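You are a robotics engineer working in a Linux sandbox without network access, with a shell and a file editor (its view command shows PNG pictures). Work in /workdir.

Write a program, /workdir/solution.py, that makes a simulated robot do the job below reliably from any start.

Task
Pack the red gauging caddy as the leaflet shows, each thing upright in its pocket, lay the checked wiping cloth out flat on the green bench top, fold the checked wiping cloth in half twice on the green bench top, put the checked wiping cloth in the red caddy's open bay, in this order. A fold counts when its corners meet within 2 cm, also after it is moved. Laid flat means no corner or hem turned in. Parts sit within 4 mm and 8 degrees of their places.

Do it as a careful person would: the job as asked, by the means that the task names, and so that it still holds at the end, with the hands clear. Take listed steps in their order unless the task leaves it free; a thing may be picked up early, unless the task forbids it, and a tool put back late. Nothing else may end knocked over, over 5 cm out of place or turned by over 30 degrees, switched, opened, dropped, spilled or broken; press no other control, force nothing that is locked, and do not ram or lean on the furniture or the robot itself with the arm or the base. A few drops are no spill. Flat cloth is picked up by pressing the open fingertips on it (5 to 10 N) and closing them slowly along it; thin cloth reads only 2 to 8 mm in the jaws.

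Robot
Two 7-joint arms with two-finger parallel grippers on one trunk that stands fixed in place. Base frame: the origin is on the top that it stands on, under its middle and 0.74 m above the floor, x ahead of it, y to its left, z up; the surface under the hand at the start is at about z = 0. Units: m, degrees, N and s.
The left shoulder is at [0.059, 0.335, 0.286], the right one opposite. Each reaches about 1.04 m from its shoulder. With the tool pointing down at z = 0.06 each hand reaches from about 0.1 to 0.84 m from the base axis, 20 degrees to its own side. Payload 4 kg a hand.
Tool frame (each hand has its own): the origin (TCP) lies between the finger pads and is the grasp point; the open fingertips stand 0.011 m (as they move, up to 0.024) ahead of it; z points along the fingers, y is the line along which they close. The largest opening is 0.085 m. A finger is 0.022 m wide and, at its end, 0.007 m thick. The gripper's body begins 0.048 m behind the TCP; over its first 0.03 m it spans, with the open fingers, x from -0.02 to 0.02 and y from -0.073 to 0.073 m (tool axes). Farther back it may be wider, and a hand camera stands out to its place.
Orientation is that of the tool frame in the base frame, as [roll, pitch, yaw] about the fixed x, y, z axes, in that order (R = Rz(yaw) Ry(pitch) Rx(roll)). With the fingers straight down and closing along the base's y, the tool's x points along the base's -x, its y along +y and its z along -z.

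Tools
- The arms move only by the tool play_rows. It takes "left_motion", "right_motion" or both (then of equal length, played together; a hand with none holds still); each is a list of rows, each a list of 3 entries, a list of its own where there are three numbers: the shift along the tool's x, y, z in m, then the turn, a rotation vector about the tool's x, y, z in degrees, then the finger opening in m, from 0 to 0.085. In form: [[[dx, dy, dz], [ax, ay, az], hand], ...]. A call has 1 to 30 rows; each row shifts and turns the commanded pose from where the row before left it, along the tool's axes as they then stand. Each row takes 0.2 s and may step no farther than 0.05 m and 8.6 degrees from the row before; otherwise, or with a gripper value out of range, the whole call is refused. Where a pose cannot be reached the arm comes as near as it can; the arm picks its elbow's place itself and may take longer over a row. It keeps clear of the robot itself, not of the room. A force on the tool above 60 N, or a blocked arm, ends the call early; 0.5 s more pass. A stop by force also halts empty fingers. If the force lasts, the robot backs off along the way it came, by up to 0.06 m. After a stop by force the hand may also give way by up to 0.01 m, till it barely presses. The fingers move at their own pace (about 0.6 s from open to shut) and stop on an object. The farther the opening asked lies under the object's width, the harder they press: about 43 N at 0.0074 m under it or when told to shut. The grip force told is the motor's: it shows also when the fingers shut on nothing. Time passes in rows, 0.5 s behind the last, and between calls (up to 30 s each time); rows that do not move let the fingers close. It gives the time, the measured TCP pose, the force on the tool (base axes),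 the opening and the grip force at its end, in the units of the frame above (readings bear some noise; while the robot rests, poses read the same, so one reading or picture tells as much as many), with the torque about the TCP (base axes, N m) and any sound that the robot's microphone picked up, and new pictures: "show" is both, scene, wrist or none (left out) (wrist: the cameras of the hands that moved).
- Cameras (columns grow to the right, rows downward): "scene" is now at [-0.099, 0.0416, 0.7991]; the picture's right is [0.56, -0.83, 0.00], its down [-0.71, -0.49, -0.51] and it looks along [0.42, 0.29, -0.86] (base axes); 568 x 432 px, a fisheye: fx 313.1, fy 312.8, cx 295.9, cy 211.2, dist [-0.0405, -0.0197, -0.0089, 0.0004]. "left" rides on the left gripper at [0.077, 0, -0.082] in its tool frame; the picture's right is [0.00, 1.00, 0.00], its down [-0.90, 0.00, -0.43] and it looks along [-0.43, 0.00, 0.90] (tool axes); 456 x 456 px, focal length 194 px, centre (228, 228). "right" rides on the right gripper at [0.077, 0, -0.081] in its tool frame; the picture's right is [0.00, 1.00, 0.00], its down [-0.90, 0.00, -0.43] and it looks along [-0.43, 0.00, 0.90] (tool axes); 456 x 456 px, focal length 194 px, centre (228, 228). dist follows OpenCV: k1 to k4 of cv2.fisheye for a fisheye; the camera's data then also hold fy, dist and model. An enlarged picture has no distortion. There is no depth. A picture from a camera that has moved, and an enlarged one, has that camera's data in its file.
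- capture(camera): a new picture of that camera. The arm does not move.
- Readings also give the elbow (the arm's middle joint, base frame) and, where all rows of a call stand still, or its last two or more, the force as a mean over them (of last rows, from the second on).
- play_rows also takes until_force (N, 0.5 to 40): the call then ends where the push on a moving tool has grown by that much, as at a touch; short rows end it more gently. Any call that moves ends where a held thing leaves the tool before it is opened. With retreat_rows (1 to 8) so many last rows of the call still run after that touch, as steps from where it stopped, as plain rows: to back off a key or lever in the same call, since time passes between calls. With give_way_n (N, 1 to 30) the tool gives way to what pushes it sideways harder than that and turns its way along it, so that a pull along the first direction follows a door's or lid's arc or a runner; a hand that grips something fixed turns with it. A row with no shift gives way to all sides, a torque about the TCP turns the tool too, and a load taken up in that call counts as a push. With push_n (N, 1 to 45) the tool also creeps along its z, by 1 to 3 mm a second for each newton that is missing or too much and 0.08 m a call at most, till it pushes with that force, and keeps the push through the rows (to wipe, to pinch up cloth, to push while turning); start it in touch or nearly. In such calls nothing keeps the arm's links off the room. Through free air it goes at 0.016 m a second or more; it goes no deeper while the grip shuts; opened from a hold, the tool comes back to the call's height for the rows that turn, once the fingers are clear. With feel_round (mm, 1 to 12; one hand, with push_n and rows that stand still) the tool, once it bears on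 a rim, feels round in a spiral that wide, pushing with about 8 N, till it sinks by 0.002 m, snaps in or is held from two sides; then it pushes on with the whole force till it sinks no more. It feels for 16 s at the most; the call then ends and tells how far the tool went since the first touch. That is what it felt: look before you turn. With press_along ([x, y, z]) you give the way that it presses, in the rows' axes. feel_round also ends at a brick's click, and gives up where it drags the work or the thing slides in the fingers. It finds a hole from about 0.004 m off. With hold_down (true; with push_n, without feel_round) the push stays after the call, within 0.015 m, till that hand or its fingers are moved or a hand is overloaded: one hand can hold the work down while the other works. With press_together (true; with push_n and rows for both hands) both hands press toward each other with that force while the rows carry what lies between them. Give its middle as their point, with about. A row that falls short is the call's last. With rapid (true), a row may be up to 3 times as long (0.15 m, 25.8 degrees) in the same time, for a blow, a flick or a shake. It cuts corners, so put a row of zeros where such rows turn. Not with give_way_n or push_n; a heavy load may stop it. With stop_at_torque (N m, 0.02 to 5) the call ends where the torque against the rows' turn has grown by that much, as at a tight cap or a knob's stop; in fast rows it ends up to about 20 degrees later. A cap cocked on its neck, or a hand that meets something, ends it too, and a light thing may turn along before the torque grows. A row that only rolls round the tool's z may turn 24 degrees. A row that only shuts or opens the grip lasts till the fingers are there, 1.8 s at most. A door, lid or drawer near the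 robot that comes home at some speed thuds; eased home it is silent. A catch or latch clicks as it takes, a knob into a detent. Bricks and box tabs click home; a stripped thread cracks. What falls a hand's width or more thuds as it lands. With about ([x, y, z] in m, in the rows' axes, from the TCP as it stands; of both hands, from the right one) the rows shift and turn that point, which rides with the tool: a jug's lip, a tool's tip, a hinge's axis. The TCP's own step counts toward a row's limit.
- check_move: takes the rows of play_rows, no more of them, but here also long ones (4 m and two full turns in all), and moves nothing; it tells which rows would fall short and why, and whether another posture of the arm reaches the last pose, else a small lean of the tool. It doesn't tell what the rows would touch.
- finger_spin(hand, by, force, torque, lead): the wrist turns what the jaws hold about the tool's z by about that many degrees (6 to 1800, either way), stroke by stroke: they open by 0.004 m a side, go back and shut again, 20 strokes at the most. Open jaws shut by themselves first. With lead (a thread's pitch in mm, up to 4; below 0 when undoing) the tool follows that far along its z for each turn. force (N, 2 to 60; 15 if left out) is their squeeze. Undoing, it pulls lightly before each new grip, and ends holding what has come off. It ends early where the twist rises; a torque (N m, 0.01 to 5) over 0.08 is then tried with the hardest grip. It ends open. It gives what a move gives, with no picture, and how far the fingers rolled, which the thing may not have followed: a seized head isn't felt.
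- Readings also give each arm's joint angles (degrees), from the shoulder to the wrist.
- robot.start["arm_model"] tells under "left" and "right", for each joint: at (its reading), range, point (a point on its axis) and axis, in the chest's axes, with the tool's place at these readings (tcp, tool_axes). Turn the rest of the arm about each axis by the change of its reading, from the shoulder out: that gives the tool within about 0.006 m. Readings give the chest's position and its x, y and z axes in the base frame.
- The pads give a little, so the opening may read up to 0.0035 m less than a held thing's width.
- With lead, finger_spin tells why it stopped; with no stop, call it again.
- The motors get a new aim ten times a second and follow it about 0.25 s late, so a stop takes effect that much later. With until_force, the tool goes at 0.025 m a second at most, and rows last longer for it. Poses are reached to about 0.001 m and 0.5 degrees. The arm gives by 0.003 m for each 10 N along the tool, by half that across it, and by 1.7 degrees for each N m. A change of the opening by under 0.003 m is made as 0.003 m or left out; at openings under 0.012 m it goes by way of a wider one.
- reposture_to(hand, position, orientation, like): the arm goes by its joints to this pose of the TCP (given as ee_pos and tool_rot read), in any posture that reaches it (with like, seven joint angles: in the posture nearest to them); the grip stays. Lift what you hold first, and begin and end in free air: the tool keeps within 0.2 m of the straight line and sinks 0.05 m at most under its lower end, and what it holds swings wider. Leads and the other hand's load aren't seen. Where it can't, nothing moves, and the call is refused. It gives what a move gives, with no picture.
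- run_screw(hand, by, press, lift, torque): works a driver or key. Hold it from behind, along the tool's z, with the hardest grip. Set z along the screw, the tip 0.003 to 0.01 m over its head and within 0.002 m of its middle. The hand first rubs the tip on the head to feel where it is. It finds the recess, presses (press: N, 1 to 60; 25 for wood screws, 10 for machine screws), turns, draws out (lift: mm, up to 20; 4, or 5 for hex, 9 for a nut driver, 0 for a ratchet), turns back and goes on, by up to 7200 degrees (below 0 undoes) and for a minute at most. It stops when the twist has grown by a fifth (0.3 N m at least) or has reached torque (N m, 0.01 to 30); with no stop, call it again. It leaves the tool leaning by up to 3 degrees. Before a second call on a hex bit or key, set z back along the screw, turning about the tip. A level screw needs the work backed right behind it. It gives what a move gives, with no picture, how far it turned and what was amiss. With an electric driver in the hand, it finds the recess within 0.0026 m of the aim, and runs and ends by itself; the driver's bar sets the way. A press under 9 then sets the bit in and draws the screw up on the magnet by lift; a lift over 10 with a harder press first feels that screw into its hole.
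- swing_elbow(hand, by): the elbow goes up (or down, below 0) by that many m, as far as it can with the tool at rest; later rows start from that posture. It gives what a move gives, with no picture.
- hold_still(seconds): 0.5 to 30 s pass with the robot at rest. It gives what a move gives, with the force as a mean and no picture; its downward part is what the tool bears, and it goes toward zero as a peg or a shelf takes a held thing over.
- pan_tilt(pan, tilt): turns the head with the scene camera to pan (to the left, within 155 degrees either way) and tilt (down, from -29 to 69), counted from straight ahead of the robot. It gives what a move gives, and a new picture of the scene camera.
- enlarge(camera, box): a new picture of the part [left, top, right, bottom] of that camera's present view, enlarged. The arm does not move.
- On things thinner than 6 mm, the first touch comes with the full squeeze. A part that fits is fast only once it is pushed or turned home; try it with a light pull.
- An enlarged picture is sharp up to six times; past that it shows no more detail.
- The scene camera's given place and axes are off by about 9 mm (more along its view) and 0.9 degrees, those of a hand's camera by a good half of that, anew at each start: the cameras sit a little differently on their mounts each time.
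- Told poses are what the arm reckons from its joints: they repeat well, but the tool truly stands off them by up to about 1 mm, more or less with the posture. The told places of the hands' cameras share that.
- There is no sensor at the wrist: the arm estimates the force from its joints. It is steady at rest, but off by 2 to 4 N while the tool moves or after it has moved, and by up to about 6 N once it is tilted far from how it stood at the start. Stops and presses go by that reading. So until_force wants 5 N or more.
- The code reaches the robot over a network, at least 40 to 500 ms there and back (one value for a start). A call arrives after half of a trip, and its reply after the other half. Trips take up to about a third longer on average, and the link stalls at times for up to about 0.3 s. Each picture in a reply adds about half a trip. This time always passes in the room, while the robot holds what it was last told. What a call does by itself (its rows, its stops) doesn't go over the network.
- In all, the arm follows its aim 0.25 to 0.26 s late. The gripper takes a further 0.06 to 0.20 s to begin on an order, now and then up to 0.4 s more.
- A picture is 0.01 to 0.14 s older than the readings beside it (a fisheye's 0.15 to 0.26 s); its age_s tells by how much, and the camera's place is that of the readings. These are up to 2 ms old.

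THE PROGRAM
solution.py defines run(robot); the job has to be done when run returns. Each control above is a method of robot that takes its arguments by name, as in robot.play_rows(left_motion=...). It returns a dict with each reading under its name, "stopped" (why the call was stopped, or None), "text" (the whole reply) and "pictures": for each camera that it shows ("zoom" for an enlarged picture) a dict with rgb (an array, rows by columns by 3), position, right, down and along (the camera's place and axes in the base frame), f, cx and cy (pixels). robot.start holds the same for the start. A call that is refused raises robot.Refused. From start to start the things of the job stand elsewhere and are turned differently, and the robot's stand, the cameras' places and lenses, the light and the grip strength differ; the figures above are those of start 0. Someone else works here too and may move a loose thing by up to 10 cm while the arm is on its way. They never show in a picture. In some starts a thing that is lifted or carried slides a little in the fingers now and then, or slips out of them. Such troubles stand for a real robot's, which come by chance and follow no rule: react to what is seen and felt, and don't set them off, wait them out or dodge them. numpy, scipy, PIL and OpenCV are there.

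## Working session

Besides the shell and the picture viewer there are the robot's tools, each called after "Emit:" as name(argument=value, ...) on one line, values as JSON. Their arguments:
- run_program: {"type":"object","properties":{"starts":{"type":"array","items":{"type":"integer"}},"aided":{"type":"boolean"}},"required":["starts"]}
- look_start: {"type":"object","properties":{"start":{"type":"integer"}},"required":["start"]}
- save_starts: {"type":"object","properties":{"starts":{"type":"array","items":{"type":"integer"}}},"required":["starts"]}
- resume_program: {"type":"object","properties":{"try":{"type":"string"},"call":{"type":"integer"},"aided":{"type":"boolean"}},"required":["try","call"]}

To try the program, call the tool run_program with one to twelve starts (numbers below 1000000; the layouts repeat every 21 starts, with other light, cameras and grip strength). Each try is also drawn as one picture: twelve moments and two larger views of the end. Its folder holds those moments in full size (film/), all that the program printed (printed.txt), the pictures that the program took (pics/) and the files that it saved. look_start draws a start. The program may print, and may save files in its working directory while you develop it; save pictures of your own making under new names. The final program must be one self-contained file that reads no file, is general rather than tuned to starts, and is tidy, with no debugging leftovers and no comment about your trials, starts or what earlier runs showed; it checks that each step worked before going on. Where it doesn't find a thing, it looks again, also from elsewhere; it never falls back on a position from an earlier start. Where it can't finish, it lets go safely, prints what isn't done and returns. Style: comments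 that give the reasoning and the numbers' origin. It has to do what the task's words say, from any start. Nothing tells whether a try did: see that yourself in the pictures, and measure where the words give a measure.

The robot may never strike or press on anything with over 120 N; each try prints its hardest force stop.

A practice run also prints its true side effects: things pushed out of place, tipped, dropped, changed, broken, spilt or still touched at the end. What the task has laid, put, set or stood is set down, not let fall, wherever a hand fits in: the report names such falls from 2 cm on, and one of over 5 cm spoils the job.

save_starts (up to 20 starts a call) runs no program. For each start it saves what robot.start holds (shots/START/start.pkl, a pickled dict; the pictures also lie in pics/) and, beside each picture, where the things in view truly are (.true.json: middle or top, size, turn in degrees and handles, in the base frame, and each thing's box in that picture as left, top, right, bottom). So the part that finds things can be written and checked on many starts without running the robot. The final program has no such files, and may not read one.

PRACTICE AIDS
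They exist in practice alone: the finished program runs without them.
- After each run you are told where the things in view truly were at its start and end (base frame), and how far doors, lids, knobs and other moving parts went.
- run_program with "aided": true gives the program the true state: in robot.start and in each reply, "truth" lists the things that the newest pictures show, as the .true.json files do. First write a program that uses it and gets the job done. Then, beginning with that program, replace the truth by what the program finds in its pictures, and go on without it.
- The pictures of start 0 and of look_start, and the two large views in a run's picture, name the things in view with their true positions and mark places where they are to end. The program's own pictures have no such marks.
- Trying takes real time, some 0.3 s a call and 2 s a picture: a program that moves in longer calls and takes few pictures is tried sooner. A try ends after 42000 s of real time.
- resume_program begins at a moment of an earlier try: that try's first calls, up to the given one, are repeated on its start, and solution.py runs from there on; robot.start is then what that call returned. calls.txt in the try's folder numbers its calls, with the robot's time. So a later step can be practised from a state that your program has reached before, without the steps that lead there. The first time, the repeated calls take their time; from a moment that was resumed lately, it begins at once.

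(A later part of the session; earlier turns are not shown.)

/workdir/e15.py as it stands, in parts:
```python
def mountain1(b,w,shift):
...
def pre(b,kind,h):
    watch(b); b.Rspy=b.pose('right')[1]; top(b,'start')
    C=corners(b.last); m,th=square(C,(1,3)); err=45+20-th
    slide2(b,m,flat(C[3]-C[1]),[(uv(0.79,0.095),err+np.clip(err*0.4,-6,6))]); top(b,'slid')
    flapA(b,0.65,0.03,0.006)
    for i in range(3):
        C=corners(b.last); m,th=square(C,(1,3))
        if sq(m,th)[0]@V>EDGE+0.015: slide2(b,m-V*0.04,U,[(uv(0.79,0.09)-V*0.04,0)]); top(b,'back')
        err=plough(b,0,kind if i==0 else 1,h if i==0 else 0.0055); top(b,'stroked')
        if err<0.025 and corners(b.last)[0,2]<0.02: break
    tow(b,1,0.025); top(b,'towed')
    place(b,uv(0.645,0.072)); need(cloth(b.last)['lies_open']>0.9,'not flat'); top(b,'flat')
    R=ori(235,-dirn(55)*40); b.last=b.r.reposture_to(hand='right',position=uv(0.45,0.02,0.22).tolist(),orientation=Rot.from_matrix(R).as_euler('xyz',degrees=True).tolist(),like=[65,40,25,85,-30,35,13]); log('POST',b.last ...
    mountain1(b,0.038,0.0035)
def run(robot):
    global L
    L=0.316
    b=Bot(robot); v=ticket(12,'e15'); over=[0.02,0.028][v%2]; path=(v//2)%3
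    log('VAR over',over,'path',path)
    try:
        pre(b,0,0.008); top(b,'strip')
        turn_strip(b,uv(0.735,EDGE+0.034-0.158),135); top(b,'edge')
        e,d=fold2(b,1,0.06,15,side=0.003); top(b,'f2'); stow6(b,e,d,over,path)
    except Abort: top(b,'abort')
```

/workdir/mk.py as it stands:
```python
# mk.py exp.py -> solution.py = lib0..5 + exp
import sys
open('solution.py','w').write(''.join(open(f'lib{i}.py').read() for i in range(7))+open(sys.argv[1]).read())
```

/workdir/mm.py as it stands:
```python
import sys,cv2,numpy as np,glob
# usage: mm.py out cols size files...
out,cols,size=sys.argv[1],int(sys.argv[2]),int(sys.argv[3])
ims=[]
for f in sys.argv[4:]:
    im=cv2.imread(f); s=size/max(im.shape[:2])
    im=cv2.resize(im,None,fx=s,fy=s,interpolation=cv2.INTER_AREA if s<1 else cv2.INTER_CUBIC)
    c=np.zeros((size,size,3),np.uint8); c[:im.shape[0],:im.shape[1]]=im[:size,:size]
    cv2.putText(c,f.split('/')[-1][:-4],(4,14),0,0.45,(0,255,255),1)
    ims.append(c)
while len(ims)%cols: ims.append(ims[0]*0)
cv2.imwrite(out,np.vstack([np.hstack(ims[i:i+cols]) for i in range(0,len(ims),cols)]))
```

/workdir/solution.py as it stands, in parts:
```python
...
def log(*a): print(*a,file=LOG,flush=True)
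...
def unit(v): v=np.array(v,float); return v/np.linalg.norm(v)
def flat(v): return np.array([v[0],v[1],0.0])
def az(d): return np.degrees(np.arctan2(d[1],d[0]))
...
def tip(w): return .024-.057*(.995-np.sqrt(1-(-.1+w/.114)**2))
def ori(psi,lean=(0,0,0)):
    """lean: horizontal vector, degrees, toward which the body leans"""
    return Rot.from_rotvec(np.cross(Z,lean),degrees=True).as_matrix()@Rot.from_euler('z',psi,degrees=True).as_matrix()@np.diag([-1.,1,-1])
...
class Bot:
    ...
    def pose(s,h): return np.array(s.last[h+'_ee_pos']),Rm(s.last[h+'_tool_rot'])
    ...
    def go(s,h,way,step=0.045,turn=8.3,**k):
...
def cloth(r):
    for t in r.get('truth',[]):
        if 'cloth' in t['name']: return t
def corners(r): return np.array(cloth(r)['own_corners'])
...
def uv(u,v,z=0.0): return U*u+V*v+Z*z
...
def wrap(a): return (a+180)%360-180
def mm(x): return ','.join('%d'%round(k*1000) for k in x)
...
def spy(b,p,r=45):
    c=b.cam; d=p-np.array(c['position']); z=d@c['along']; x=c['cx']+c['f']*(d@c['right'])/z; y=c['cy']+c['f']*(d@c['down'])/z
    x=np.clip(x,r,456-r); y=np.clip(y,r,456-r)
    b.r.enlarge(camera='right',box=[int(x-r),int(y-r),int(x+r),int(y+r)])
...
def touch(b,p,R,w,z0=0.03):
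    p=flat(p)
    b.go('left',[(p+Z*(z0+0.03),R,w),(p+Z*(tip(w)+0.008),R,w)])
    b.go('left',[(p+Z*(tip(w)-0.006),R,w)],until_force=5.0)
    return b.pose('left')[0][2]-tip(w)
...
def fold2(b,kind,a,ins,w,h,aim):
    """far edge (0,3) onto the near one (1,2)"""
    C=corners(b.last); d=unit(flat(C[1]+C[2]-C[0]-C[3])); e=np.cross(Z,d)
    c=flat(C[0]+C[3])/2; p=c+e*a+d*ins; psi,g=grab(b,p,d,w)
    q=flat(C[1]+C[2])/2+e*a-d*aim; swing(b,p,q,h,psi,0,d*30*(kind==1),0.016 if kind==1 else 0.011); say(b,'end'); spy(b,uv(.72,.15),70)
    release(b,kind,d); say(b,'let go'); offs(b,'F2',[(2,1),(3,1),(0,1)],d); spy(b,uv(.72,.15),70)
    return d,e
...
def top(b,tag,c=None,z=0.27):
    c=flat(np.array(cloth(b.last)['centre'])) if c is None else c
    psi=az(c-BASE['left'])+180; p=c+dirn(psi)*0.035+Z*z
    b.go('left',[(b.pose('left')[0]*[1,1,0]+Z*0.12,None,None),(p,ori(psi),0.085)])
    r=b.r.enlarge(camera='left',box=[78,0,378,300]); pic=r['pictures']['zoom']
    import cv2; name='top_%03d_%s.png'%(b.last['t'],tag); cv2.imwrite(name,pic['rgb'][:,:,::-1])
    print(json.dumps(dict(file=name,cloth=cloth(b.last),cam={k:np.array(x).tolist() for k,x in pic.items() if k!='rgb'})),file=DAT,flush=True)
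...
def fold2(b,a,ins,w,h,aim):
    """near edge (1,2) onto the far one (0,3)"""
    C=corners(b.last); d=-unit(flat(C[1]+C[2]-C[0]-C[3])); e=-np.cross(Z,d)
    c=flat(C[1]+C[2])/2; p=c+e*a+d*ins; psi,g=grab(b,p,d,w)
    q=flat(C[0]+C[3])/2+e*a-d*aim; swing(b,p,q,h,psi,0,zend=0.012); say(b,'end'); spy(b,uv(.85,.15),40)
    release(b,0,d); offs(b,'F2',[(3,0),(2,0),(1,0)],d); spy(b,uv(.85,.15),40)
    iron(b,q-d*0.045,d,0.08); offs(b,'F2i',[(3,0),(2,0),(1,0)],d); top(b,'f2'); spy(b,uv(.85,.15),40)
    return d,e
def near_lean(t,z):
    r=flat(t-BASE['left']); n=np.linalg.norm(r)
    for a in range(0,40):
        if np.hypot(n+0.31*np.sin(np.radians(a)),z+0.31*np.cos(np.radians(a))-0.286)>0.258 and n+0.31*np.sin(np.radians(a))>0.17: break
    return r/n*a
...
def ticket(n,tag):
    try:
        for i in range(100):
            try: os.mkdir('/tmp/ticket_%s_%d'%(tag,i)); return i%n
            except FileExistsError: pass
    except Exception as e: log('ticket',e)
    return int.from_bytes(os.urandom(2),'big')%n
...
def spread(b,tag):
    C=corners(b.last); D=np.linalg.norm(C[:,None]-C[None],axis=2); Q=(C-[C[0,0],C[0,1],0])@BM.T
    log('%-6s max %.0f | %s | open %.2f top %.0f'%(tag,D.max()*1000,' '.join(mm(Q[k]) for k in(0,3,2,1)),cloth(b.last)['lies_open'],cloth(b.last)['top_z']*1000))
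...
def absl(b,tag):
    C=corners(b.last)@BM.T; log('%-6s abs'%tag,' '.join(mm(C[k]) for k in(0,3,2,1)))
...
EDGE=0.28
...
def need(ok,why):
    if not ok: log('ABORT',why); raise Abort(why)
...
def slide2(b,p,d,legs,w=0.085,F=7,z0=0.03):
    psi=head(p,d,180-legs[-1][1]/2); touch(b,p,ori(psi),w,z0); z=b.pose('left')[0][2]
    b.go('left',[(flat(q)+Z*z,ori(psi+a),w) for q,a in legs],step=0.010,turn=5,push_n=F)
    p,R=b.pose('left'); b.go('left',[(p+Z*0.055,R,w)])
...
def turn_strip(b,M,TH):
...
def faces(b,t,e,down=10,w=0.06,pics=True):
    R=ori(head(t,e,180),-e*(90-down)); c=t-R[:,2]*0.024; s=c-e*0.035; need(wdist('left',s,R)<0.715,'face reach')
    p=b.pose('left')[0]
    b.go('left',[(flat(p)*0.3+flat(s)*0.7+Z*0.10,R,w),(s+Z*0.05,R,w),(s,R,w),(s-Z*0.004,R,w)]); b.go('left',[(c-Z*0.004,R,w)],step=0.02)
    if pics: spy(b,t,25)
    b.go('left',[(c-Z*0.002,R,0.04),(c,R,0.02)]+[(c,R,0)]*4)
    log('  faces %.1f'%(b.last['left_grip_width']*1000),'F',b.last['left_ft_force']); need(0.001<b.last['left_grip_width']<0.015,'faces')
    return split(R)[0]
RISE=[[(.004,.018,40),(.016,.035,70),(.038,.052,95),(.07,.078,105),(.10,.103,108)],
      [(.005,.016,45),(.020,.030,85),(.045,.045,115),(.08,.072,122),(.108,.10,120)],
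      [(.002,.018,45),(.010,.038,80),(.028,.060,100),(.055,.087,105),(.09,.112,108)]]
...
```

View /tmp/a.png

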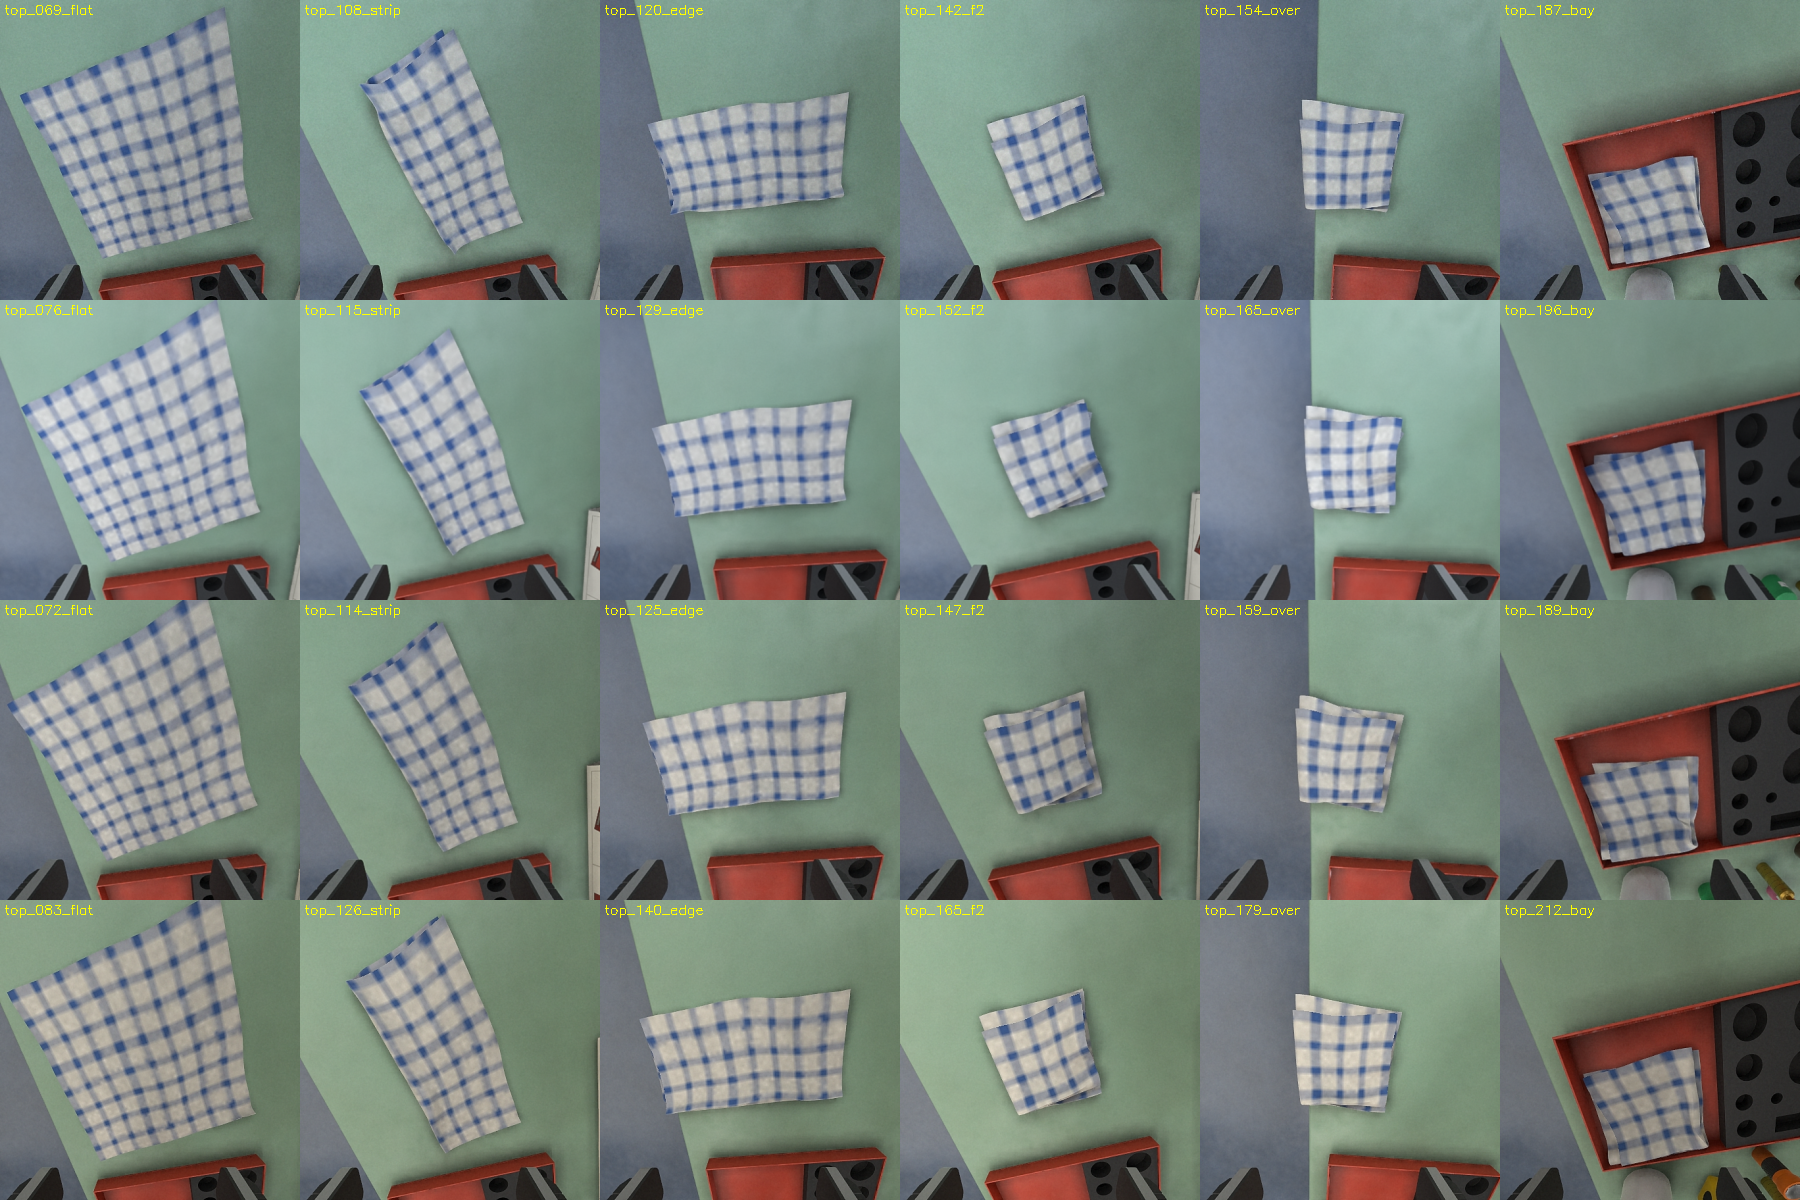

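```bash
cd /workdir; for s in 23 32 30; do ls runs/023_start$s/pics/*zoom.png | tail -11 | head -10; done > /tmp/l; python mm.py /tmp/a.png 10 200 $(cat /tmp/l); python mm.py /tmp/b.png 4 450 $(sed -n '2,5p;12,15p;22,25p' /tmp/l)
```

```text
(no output)
```

View /tmp/a.png

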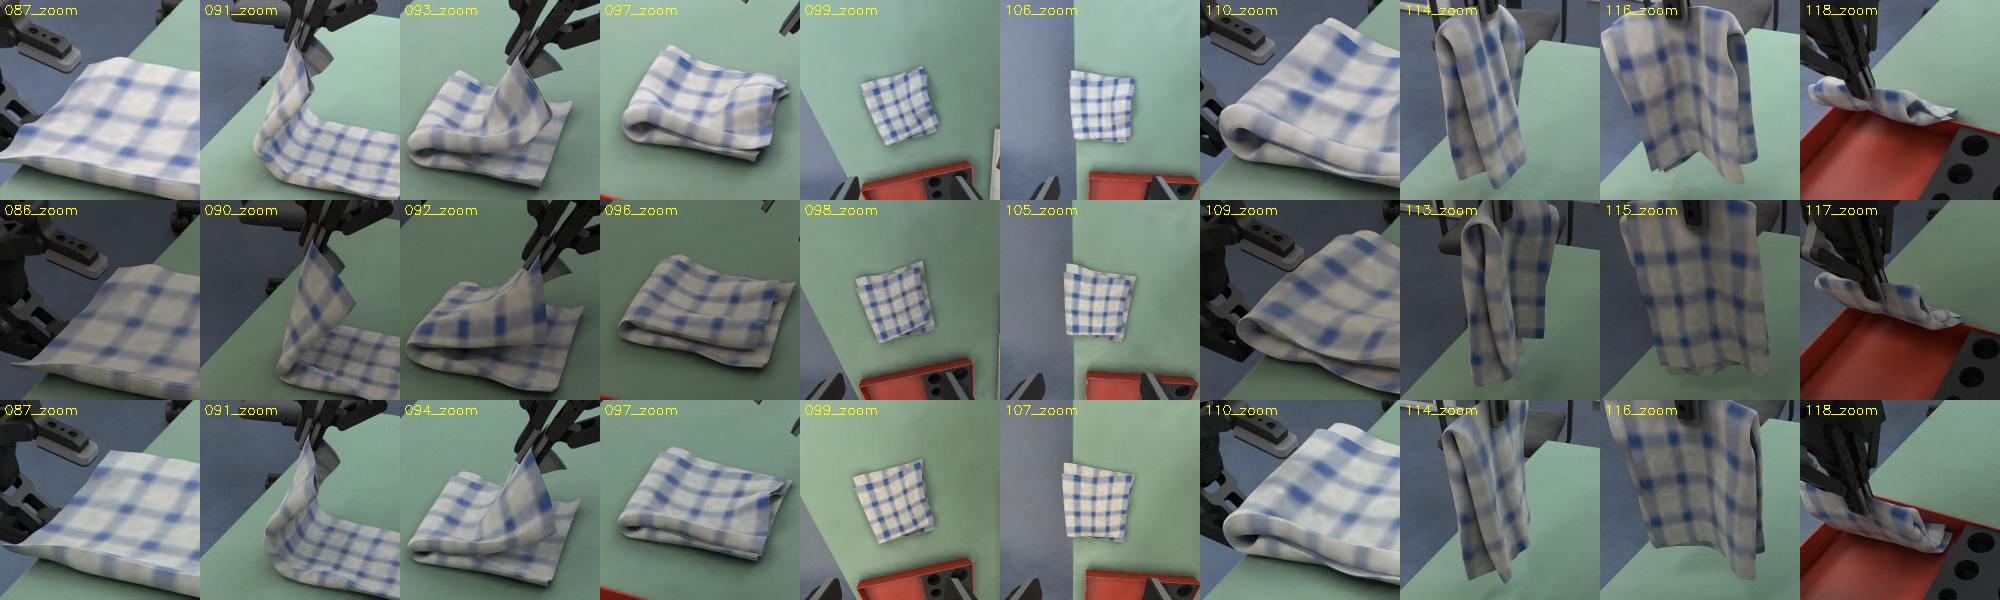

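```bash
cd /workdir; grep -E "^(F2i|  spine|SP|lift|down|BAY)" runs/011_*/log.txt | cut -c1-110 | sed 's/runs.//;s/.log.txt//' | head -50;  grep -E "^(F2 +max|held|  soft|lifted|wall|BAY)" runs/01[345]_*/log.txt | cut -c1-120 | sed 's/runs.//;s/.log.txt//' | head -60
```

```text
011_start0:F2i 3-0:-5,-15,4 2-0:10,-23,13 1-0:-1,-9,17 0.25 0.034
011_start0:  spine grab touch 3.3 -> 5.2
011_start0:SP 3-0:-5,-14,5 2-0:8,-25,14 1-0:-6,-15,19 0.23 0.033
011_start0:lift 3-0:-6,-16,8 2-0:-6,-27,17 1-0:-16,-14,19 0.19 0.088
011_start0:down 3-0:-3,-17,14 2-0:-6,-25,21 1-0:-19,-12,22 0.24 0.039
011_start0:BAY 3-0:-3,-17,13 2-0:-6,-25,20 1-0:-19,-12,22 0.26 0.031
011_start1:F2i 3-0:1,-316,1 2-0:-147,-176,12 1-0:-137,-112,30 0.42 0.04
011_start1:  spine grab touch -0.2 -> 0.0
011_start1:SP 3-0:1,-316,1 2-0:-147,-176,12 1-0:-137,-112,30 0.42 0.04
011_start1:lift 3-0:-26,-315,1 2-0:-161,-163,12 1-0:-146,-100,30 0.42 0.04
011_start1:down 3-0:-26,-315,1 2-0:-161,-163,12 1-0:-146,-100,30 0.42 0.04
011_start1:BAY 3-0:-26,-315,1 2-0:-161,-163,12 1-0:-146,-100,30 0.42 0.04
011_start10:F2i 3-0:-40,-8,18 2-0:-143,-116,28 1-0:-172,57,5 0.28 0.052
011_start10:  spine grab touch 0.3 -> 0.0
011_start10:SP 3-0:-40,-8,18 2-0:-143,-116,28 1-0:-172,57,5 0.28 0.052
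011_start10:lift 3-0:-31,-28,18 2-0:-59,-175,25 1-0:-180,-38,5 0.28 0.057
011_start10:down 3-0:-31,-28,18 2-0:-59,-175,25 1-0:-180,-38,5 0.28 0.057
011_start10:BAY 3-0:-31,-28,18 2-0:-59,-175,25 1-0:-180,-38,5 0.28 0.057
011_start11:F2i 3-0:-36,-19,15 2-0:-119,-142,10 1-0:-209,26,4 0.29 0.051
011_start11:  spine grab touch 3.2 -> 4.4
011_start11:SP 3-0:-46,39,16 2-0:-95,-110,39 1-0:-106,-73,2 0.26 0.048
011_start11:lift 3-0:-85,-1,14 2-0:-15,-80,99 1-0:-53,-105,55 0.13 0.219
011_start11:down 3-0:-82,41,5 2-0:-60,-18,8 1-0:-112,-89,41 0.16 0.064
011_start11:BAY 3-0:-82,41,6 2-0:-62,-16,8 1-0:-115,-91,39 0.16 0.062
011_start2:F2i 3-0:-6,-13,3 2-0:14,-18,10 1-0:3,-15,23 0.26 0.032
011_start2:  spine grab touch 3.9 -> 6.7
011_start2:SP 3-0:-7,-12,3 2-0:11,-20,10 1-0:-1,-17,22 0.22 0.035
011_start2:lift 3-0:2,-19,65 2-0:18,-11,53 1-0:33,6,65 0.1 0.228
011_start2:down 3-0:-5,-15,7 2-0:14,-8,5 1-0:6,8,14 0.23 0.045
011_start2:BAY 3-0:-4,-14,7 2-0:18,-6,5 1-0:10,11,12 0.24 0.054
011_start7:F2i 3-0:-11,-50,17 2-0:37,-77,1 1-0:-204,37,1 0.36 0.039
011_start7:  spine grab touch 2.1 -> 2.1
011_start7:SP 3-0:-10,-54,17 2-0:31,-84,2 1-0:-212,23,1 0.33 0.031
011_start7:lift 3-0:54,-103,4 2-0:30,3,1 1-0:-63,-33,109 0.18 0.22
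011_start7:down 3-0:89,-106,7 2-0:23,5,5 1-0:11,-1,20 0.24 0.05
011_start7:BAY 3-0:90,-107,6 2-0:24,4,5 1-0:10,7,15 0.24 0.055
011_start8:F2i 3-0:-3,-50,8 2-0:-77,-8,22 1-0:-224,-22,2 0.32 0.037
011_start8:  spine grab touch 2.4 -> 2.9
011_start8:SP 3-0:-3,-49,8 2-0:-79,-4,11 1-0:-235,-26,1 0.31 0.036
011_start8:lift 3-0:-9,-49,8 2-0:-84,8,11 1-0:-180,-67,36 0.27 0.097
011_start8:down 3-0:-8,-49,55 2-0:-79,4,16 1-0:-199,-53,5 0.28 0.061
011_start8:BAY 3-0:-8,-51,56 2-0:-78,4,14 1-0:-199,-54,5 0.28 0.061
011_start9:F2i 3-0:-13,-7,5 2-0:-81,29,9 1-0:-33,-6,6 0.21 0.034
011_start9:  spine grab touch 6.8 -> 8.1
011_start9:SP 3-0:-12,-9,5 2-0:-84,17,8 1-0:-33,-12,6 0.19 0.037
011_start9:lift 3-0:-13,-6,2 2-0:-49,37,4 1-0:-32,-8,8 0.12 0.125
011_start9:down 3-0:-23,-6,9 2-0:-31,31,6 1-0:-45,-11,10 0.19 0.049
011_start9:BAY 3-0:-23,-6,8 2-0:-25,26,5 1-0:-45,-12,10 0.2 0.047
013_start0:F2     max 192 | 0,0,1 -13,-4,4 18,21,1 -171,-16,1 | open 0.32 top 35
013_start0:held   max 201 | 0,0,1 -13,-6,4 16,21,1 -180,-22,1 | open 0.30 top 37
013_start0:lifted max 181 | 0,0,1 -13,-4,4 18,20,1 -162,16,14 | open 0.26 top 88
013_start0:wall   max 148 | 0,0,1 -13,-5,4 17,21,1 -127,-10,15 | open 0.24 top 92
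013_start0:BAY    max 98 | 0,0,5 -16,-1,8 6,27,38 -86,11,9 | open 0.26 top 41
014_start0:F2     max 54 | 0,0,1 -10,-6,4 11,30,1 -40,13,6 | open 0.29 top 39
014_start0:  soft 0.004
014_start0:held   max 54 | 0,0,1 -11,-6,4 6,37,3 -45,20,5 | open 0.26 top 40
014_start0:lifted max 51 | 0,0,1 -11,-4,4 6,37,1 -43,26,5 | open 0.21 top 101
014_start0:wall   max 57 | 0,0,1 -11,-6,5 -7,37,2 -54,16,8 | open 0.23 top 101
014_start0:BAY    max 61 | 0,0,47 -4,-20,17 -4,24,21 -47,-2,9 | open 0.28 top 47
015_start0:F2     max 78 | 0,0,1 -10,-4,3 -52,-10,5 -58,51,9 | open 0.23 top 43
015_start0:held   max 78 | 0,0,1 -11,-3,3 -56,-5,5 -55,55,7 | open 0.23 top 38
015_start0:lifted max 78 | 0,0,1 -11,-3,3 -56,-5,5 -55,55,7 | open 0.24 top 38
015_start0:wall   max 78 | 0,0,1 -11,-3,3 -56,-5,5 -55,55,7 | open 0.24 top 38
015_start0:BAY    max 78 | 0,0,1 -11,-3,3 -56,-5,5 -55,55,7 | open 0.24 top 38
015_start1:F2     max 75 | 0,0,1 -10,-6,4 -74,-11,6 -62,8,7 | open 0.24 top 59
015_start1:  soft 0.0041
015_start1:held   max 95 | 0,0,1 -11,-5,5 -95,-4,6 -79,10,9 | open 0.23 top 43
015_start1:lifted max 89 | 0,0,1 -10,-4,5 -86,3,23 -68,18,18 | open 0.20 top 69
015_start1:wall   max 54 | 0,0,1 -10,-4,3 -28,6,43 -39,22,32 | open 0.19 top 90
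015_start1:BAY    max 49 | 0,0,5 -16,-5,8 7,7,29 -35,25,28 | open 0.27 top 48
015_start10:F2     max 226 | 0,0,1 -13,-31,3 -95,-23,6 -215,-69,1 | open 0.32 top 42
015_start10:held   max 201 | 0,0,1 -18,-28,3 -99,-10,6 -199,-29,16 | open 0.31 top 43
015_start10:lifted max 197 | 0,0,1 -18,-28,3 -105,0,7 -195,-24,3 | open 0.30 top 68
015_start10:wall   max 135 | 0,0,1 -10,-33,4 -105,-40,21 -132,-33,1 | open 0.27 top 91
015_start10:BAY    max 103 | 0,0,1 -1,-6,34 -88,-16,23 -90,40,11 | open 0.29 top 55
015_start11:F2     max 247 | 0,0,1 -15,-4,6 -53,9,4 -247,-8,1 | open 0.34 top 32
015_start11:  soft 0.0
015_start11:held   max 220 | 0,0,1 -16,-3,6 -53,9,4 -217,-35,3 | open 0.32 top 39
015_start11:lifted max 221 | 0,0,1 -16,-3,6 -53,9,4 -218,-36,1 | open 0.32 top 38
015_start11:wall   max 221 | 0,0,1 -16,-3,6 -53,9,4 -218,-36,1 | open 0.32 top 38
015_start11:BAY    max 221 | 0,0,1 -16,-3,6 -53,9,4 -218,-36,1 | open 0.32 top 38
015_start12:F2     max 308 | 0,0,1 -135,50,3 -144,41,10 -304,-44,22 | open 0.35 top 44
015_start12:held   max 308 | 0,0,1 -135,50,3 -144,41,10 -304,-44,22 | open 0.35 top 44
015_start12:lifted max 308 | 0,0,1 -135,50,3 -144,41,10 -304,-44,22 | open 0.35 top 44
015_start12:wall   max 308 | 0,0,1 -135,50,3 -144,41,10 -304,-44,22 | open 0.35 top 44
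015_start12:BAY    max 308 | 0,0,1 -135,50,3 -144,41,10 -304,-44,22 | open 0.35 top 44
015_start2:F2     max 70 | 0,0,1 28,61,21 4,26,1 -1,13,1 | open 0.26 top 28
015_start2:  soft 0.0017
015_start2:held   max 74 | 0,0,1 21,69,21 -1,26,1 -5,12,1 | open 0.24 top 30
015_start2:lifted max 77 | 0,0,1 19,71,21 -4,25,1 -8,11,1 | open 0.23 top 67
015_start2:wall   max 78 | 0,0,1 3,78,10 -9,22,1 -11,8,1 | open 0.23 top 86
015_start2:BAY    max 83 | 0,0,28 -13,81,13 -11,13,5 -6,3,5 | open 0.25 top 37
015_start4:F2     max 103 | 0,0,1 -11,-2,4 -94,-15,7 -103,1,7 | open 0.25 top 48
015_start4:held   max 107 | 0,0,1 -11,0,4 -98,5,10 -105,23,8 | open 0.24 top 38
015_start4:lifted max 102 | 0,0,1 -11,0,4 -90,4,17 -98,20,25 | open 0.21 top 71
015_start4:wall   max 76 | 0,0,1 -13,0,3 -62,3,31 -47,20,57 | open 0.20 top 94
015_start4:BAY    max 35 | 0,0,5 -18,1,7 16,13,5 -17,7,9 | open 0.28 top 40
015_start5:F2     max 201 | 0,0,11 1,-201,1 -86,-95,4 13,-40,3 | open 0.32 top 76
015_start5:held   max 205 | 0,0,11 -3,-205,1 -88,-100,2 1,-38,2 | open 0.33 top 62
015_start5:lifted max 205 | 0,0,11 -4,-204,1 -89,-99,2 1,-37,2 | open 0.33 top 62
015_start5:wall   max 205 | 0,0,11 -4,-204,1 -89,-99,2 1,-37,2 | open 0.33 top 62
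015_start5:BAY    max 205 | 0,0,11 -4,-204,1 -89,-99,2 1,-37,2 | open 0.33 top 62
015_start6:F2     max 49 | 0,0,1 -15,-12,5 -35,-11,1 -48,7,1 | open 0.26 top 40
015_start6:  soft 0.0019
015_start6:held   max 42 | 0,0,1 -25,-13,7 -28,-6,1 -40,14,1 | open 0.24 top 32
015_start6:lifted max 42 | 0,0,1 -28,-14,6 -28,-6,1 -40,14,1 | open 0.23 top 68
015_start6:wall   max 39 | 0,0,1 -35,-8,6 -23,-2,1 -27,28,1 | open 0.22 top 88
015_start6:BAY    max 37 | 0,0,38 -21,-13,15 -5,-5,13 1,15,27 | open 0.25 top 39
```

```bash
cd /workdir; python - <<'E'
s=open('e15.py').read()
s=s[:s.index('def run(robot)')].replace('mountain1(b,0.038,0.0035)','mountain1(b,0.038,0.008)')
s+='''def side1(b,d):
    O=np.array(cloth(b.last)['corners']); k=np.argsort(-O@d); s=flat(O[k[:2]].mean(0)); m=flat(O.mean(0)); t=unit(flat(O[k[0]]-O[k[1]]+(O[k[2]]-O[k[3]])*np.sign((O[k[0]]-O[k[1]])@(O[k[2]]-O[k[3]]))))
    n=np.cross(Z,t); log('outline',[mm(c@BM.T) for c in O]); return s,m,n*np.sign(n@d)
def tipat2(p,psi,lean): R=ori(psi,lean); return (p-R[:,2]*0.024,R,0)
def finish(b,W):
    b.go('left',W[:-2],step=0.015); spread(b,'wall'); spy(b,uv(0.54,0.146,0.06),70)
    b.go('left',W[-2:],step=0.012); spread(b,'down')
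    p,R=b.pose('left'); q=p+Z*0.004+U*0.006; b.go('left',[(p,R,0.02),(q,R,0.036),(q,R,0.036),(q,R,0.036),(q-R[:,2]*0.03,R,0.036),(q-R[:,2]*0.08,R,0.036)],step=0.012)
    spread(b,'BAY'); absl(b,'BAY'); log('outline',[mm(np.array(c)@BM.T) for c in cloth(b.last)['corners']])
    top(b,'bay',uv(0.50,0.146),0.22)
def stow7(b,e,d,off,w=0.045,ins=0.02,h=0.085):
    s,m,d=side1(b,d); slide2(b,m,d,[(uv(0.755,0.146),wrap(225-az(d)))],z0=0.05); spread(b,'slid'); s,m,d=side1(b,d); top(b,'slid2')
    pin=s-d*ins-V*off; R=ori(az(d)+90); z=touch(b,pin+d*w/2,R,w,0.04); log('  touch %.1f'%(z*1000))
    ws=[w,w]+list(np.arange(w-0.008,0.011,-0.008))
    b.go('left',[(pin+d*x/2+Z*(z+tip(w)),R,float(x)) for x in ws]+[(pin+d*0.003+Z*(z+tip(w)),R,0)]*3,push_n=6); log('  pinned %.1f'%(b.last['left_grip_width']*1000)); spread(b,'held'); spy(b,pin,35)
    v=0.146-off; u0=pin@U
    b.go('left',[tipat2(uv(u,v,z),315,Z*0) for u,z in[(u0-0.015,0.035),(u0-0.05,0.07),(0.59,h)]],step=0.012); spread(b,'hang'); spy(b,uv(0.64,0.146,0.05),50)
    finish(b,[tipat2(uv(u,v,z),315,near_lean(uv(u,v),z+0.024)) for u,z in[(.54,h),(.49,h-0.005),(.44,.055),(.385,.016)]])
def stow8(b,e,d,off,over=0.027):
    s,m,d=side1(b,d); a=wrap(135-az(d)); a+=np.clip(a,-3,3); u0=0.735; r=(s-m)@d
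    slide2(b,m,d,[(uv(u0,0.14),a),(uv(u0,EDGE+over-r),a)],z0=0.05); spread(b,'slid'); s,m,d=side1(b,V); top(b,'over')
    t=uv(s@U-off,EDGE+0.005,0.004); psi=faces(b,t,-V,15,w=0.068); spread(b,'held')
    b.go('left',[tipat2(flat(t)-V*x+Z*z,psi,V*(90-min(p,90))) for x,z,p in RISE[2]+[(0.125,0.15,90),(0.135,0.18,90)]],step=0.015); spread(b,'hang')
    v=0.146-off; b.go('left',[tipat2(uv(0.68,v,0.18),315,Z*0)],step=0.025,turn=6); spread(b,'turned'); spy(b,uv(0.68,.15,.11),50)
    finish(b,[tipat2(uv(u,v,z),315,near_lean(uv(u,v),z+0.024)) for u,z in[(.60,.165),(.53,.14),(.47,.095),(.42,.052),(.392,.016)]])
def run(robot):
    global L
    L=0.316
    b=Bot(robot); v=ticket(12,'e16'); kind=v%2; off=[0,0.018][(v//2)%2]; a=[0.045,0.06,0.045][v//4]; tw=[15,15,28][v//4]
    log('VAR kind',['pinned','faces'][kind],'off',off,'a',a,'twist',tw)
    try:
        pre(b,0,0.008); top(b,'strip')
        turn_strip(b,uv(0.735,EDGE+0.034-0.158),135); top(b,'edge')
        e,d=fold2(b,1,a,tw,aim=-0.002,side=0.003); top(b,'f2'); C=corners(b.last); need(np.linalg.norm(C[:,None]-C[None],axis=2).max()<0.07,'fold 2')
        [stow7,stow8][kind](b,e,d,off)
    except Abort: top(b,'abort')
'''
open('e16.py','w').write(s)
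E
python mk.py e16.py; python -c "import ast;ast.parse(open('solution.py').read())"
```

```text
(no output)
```

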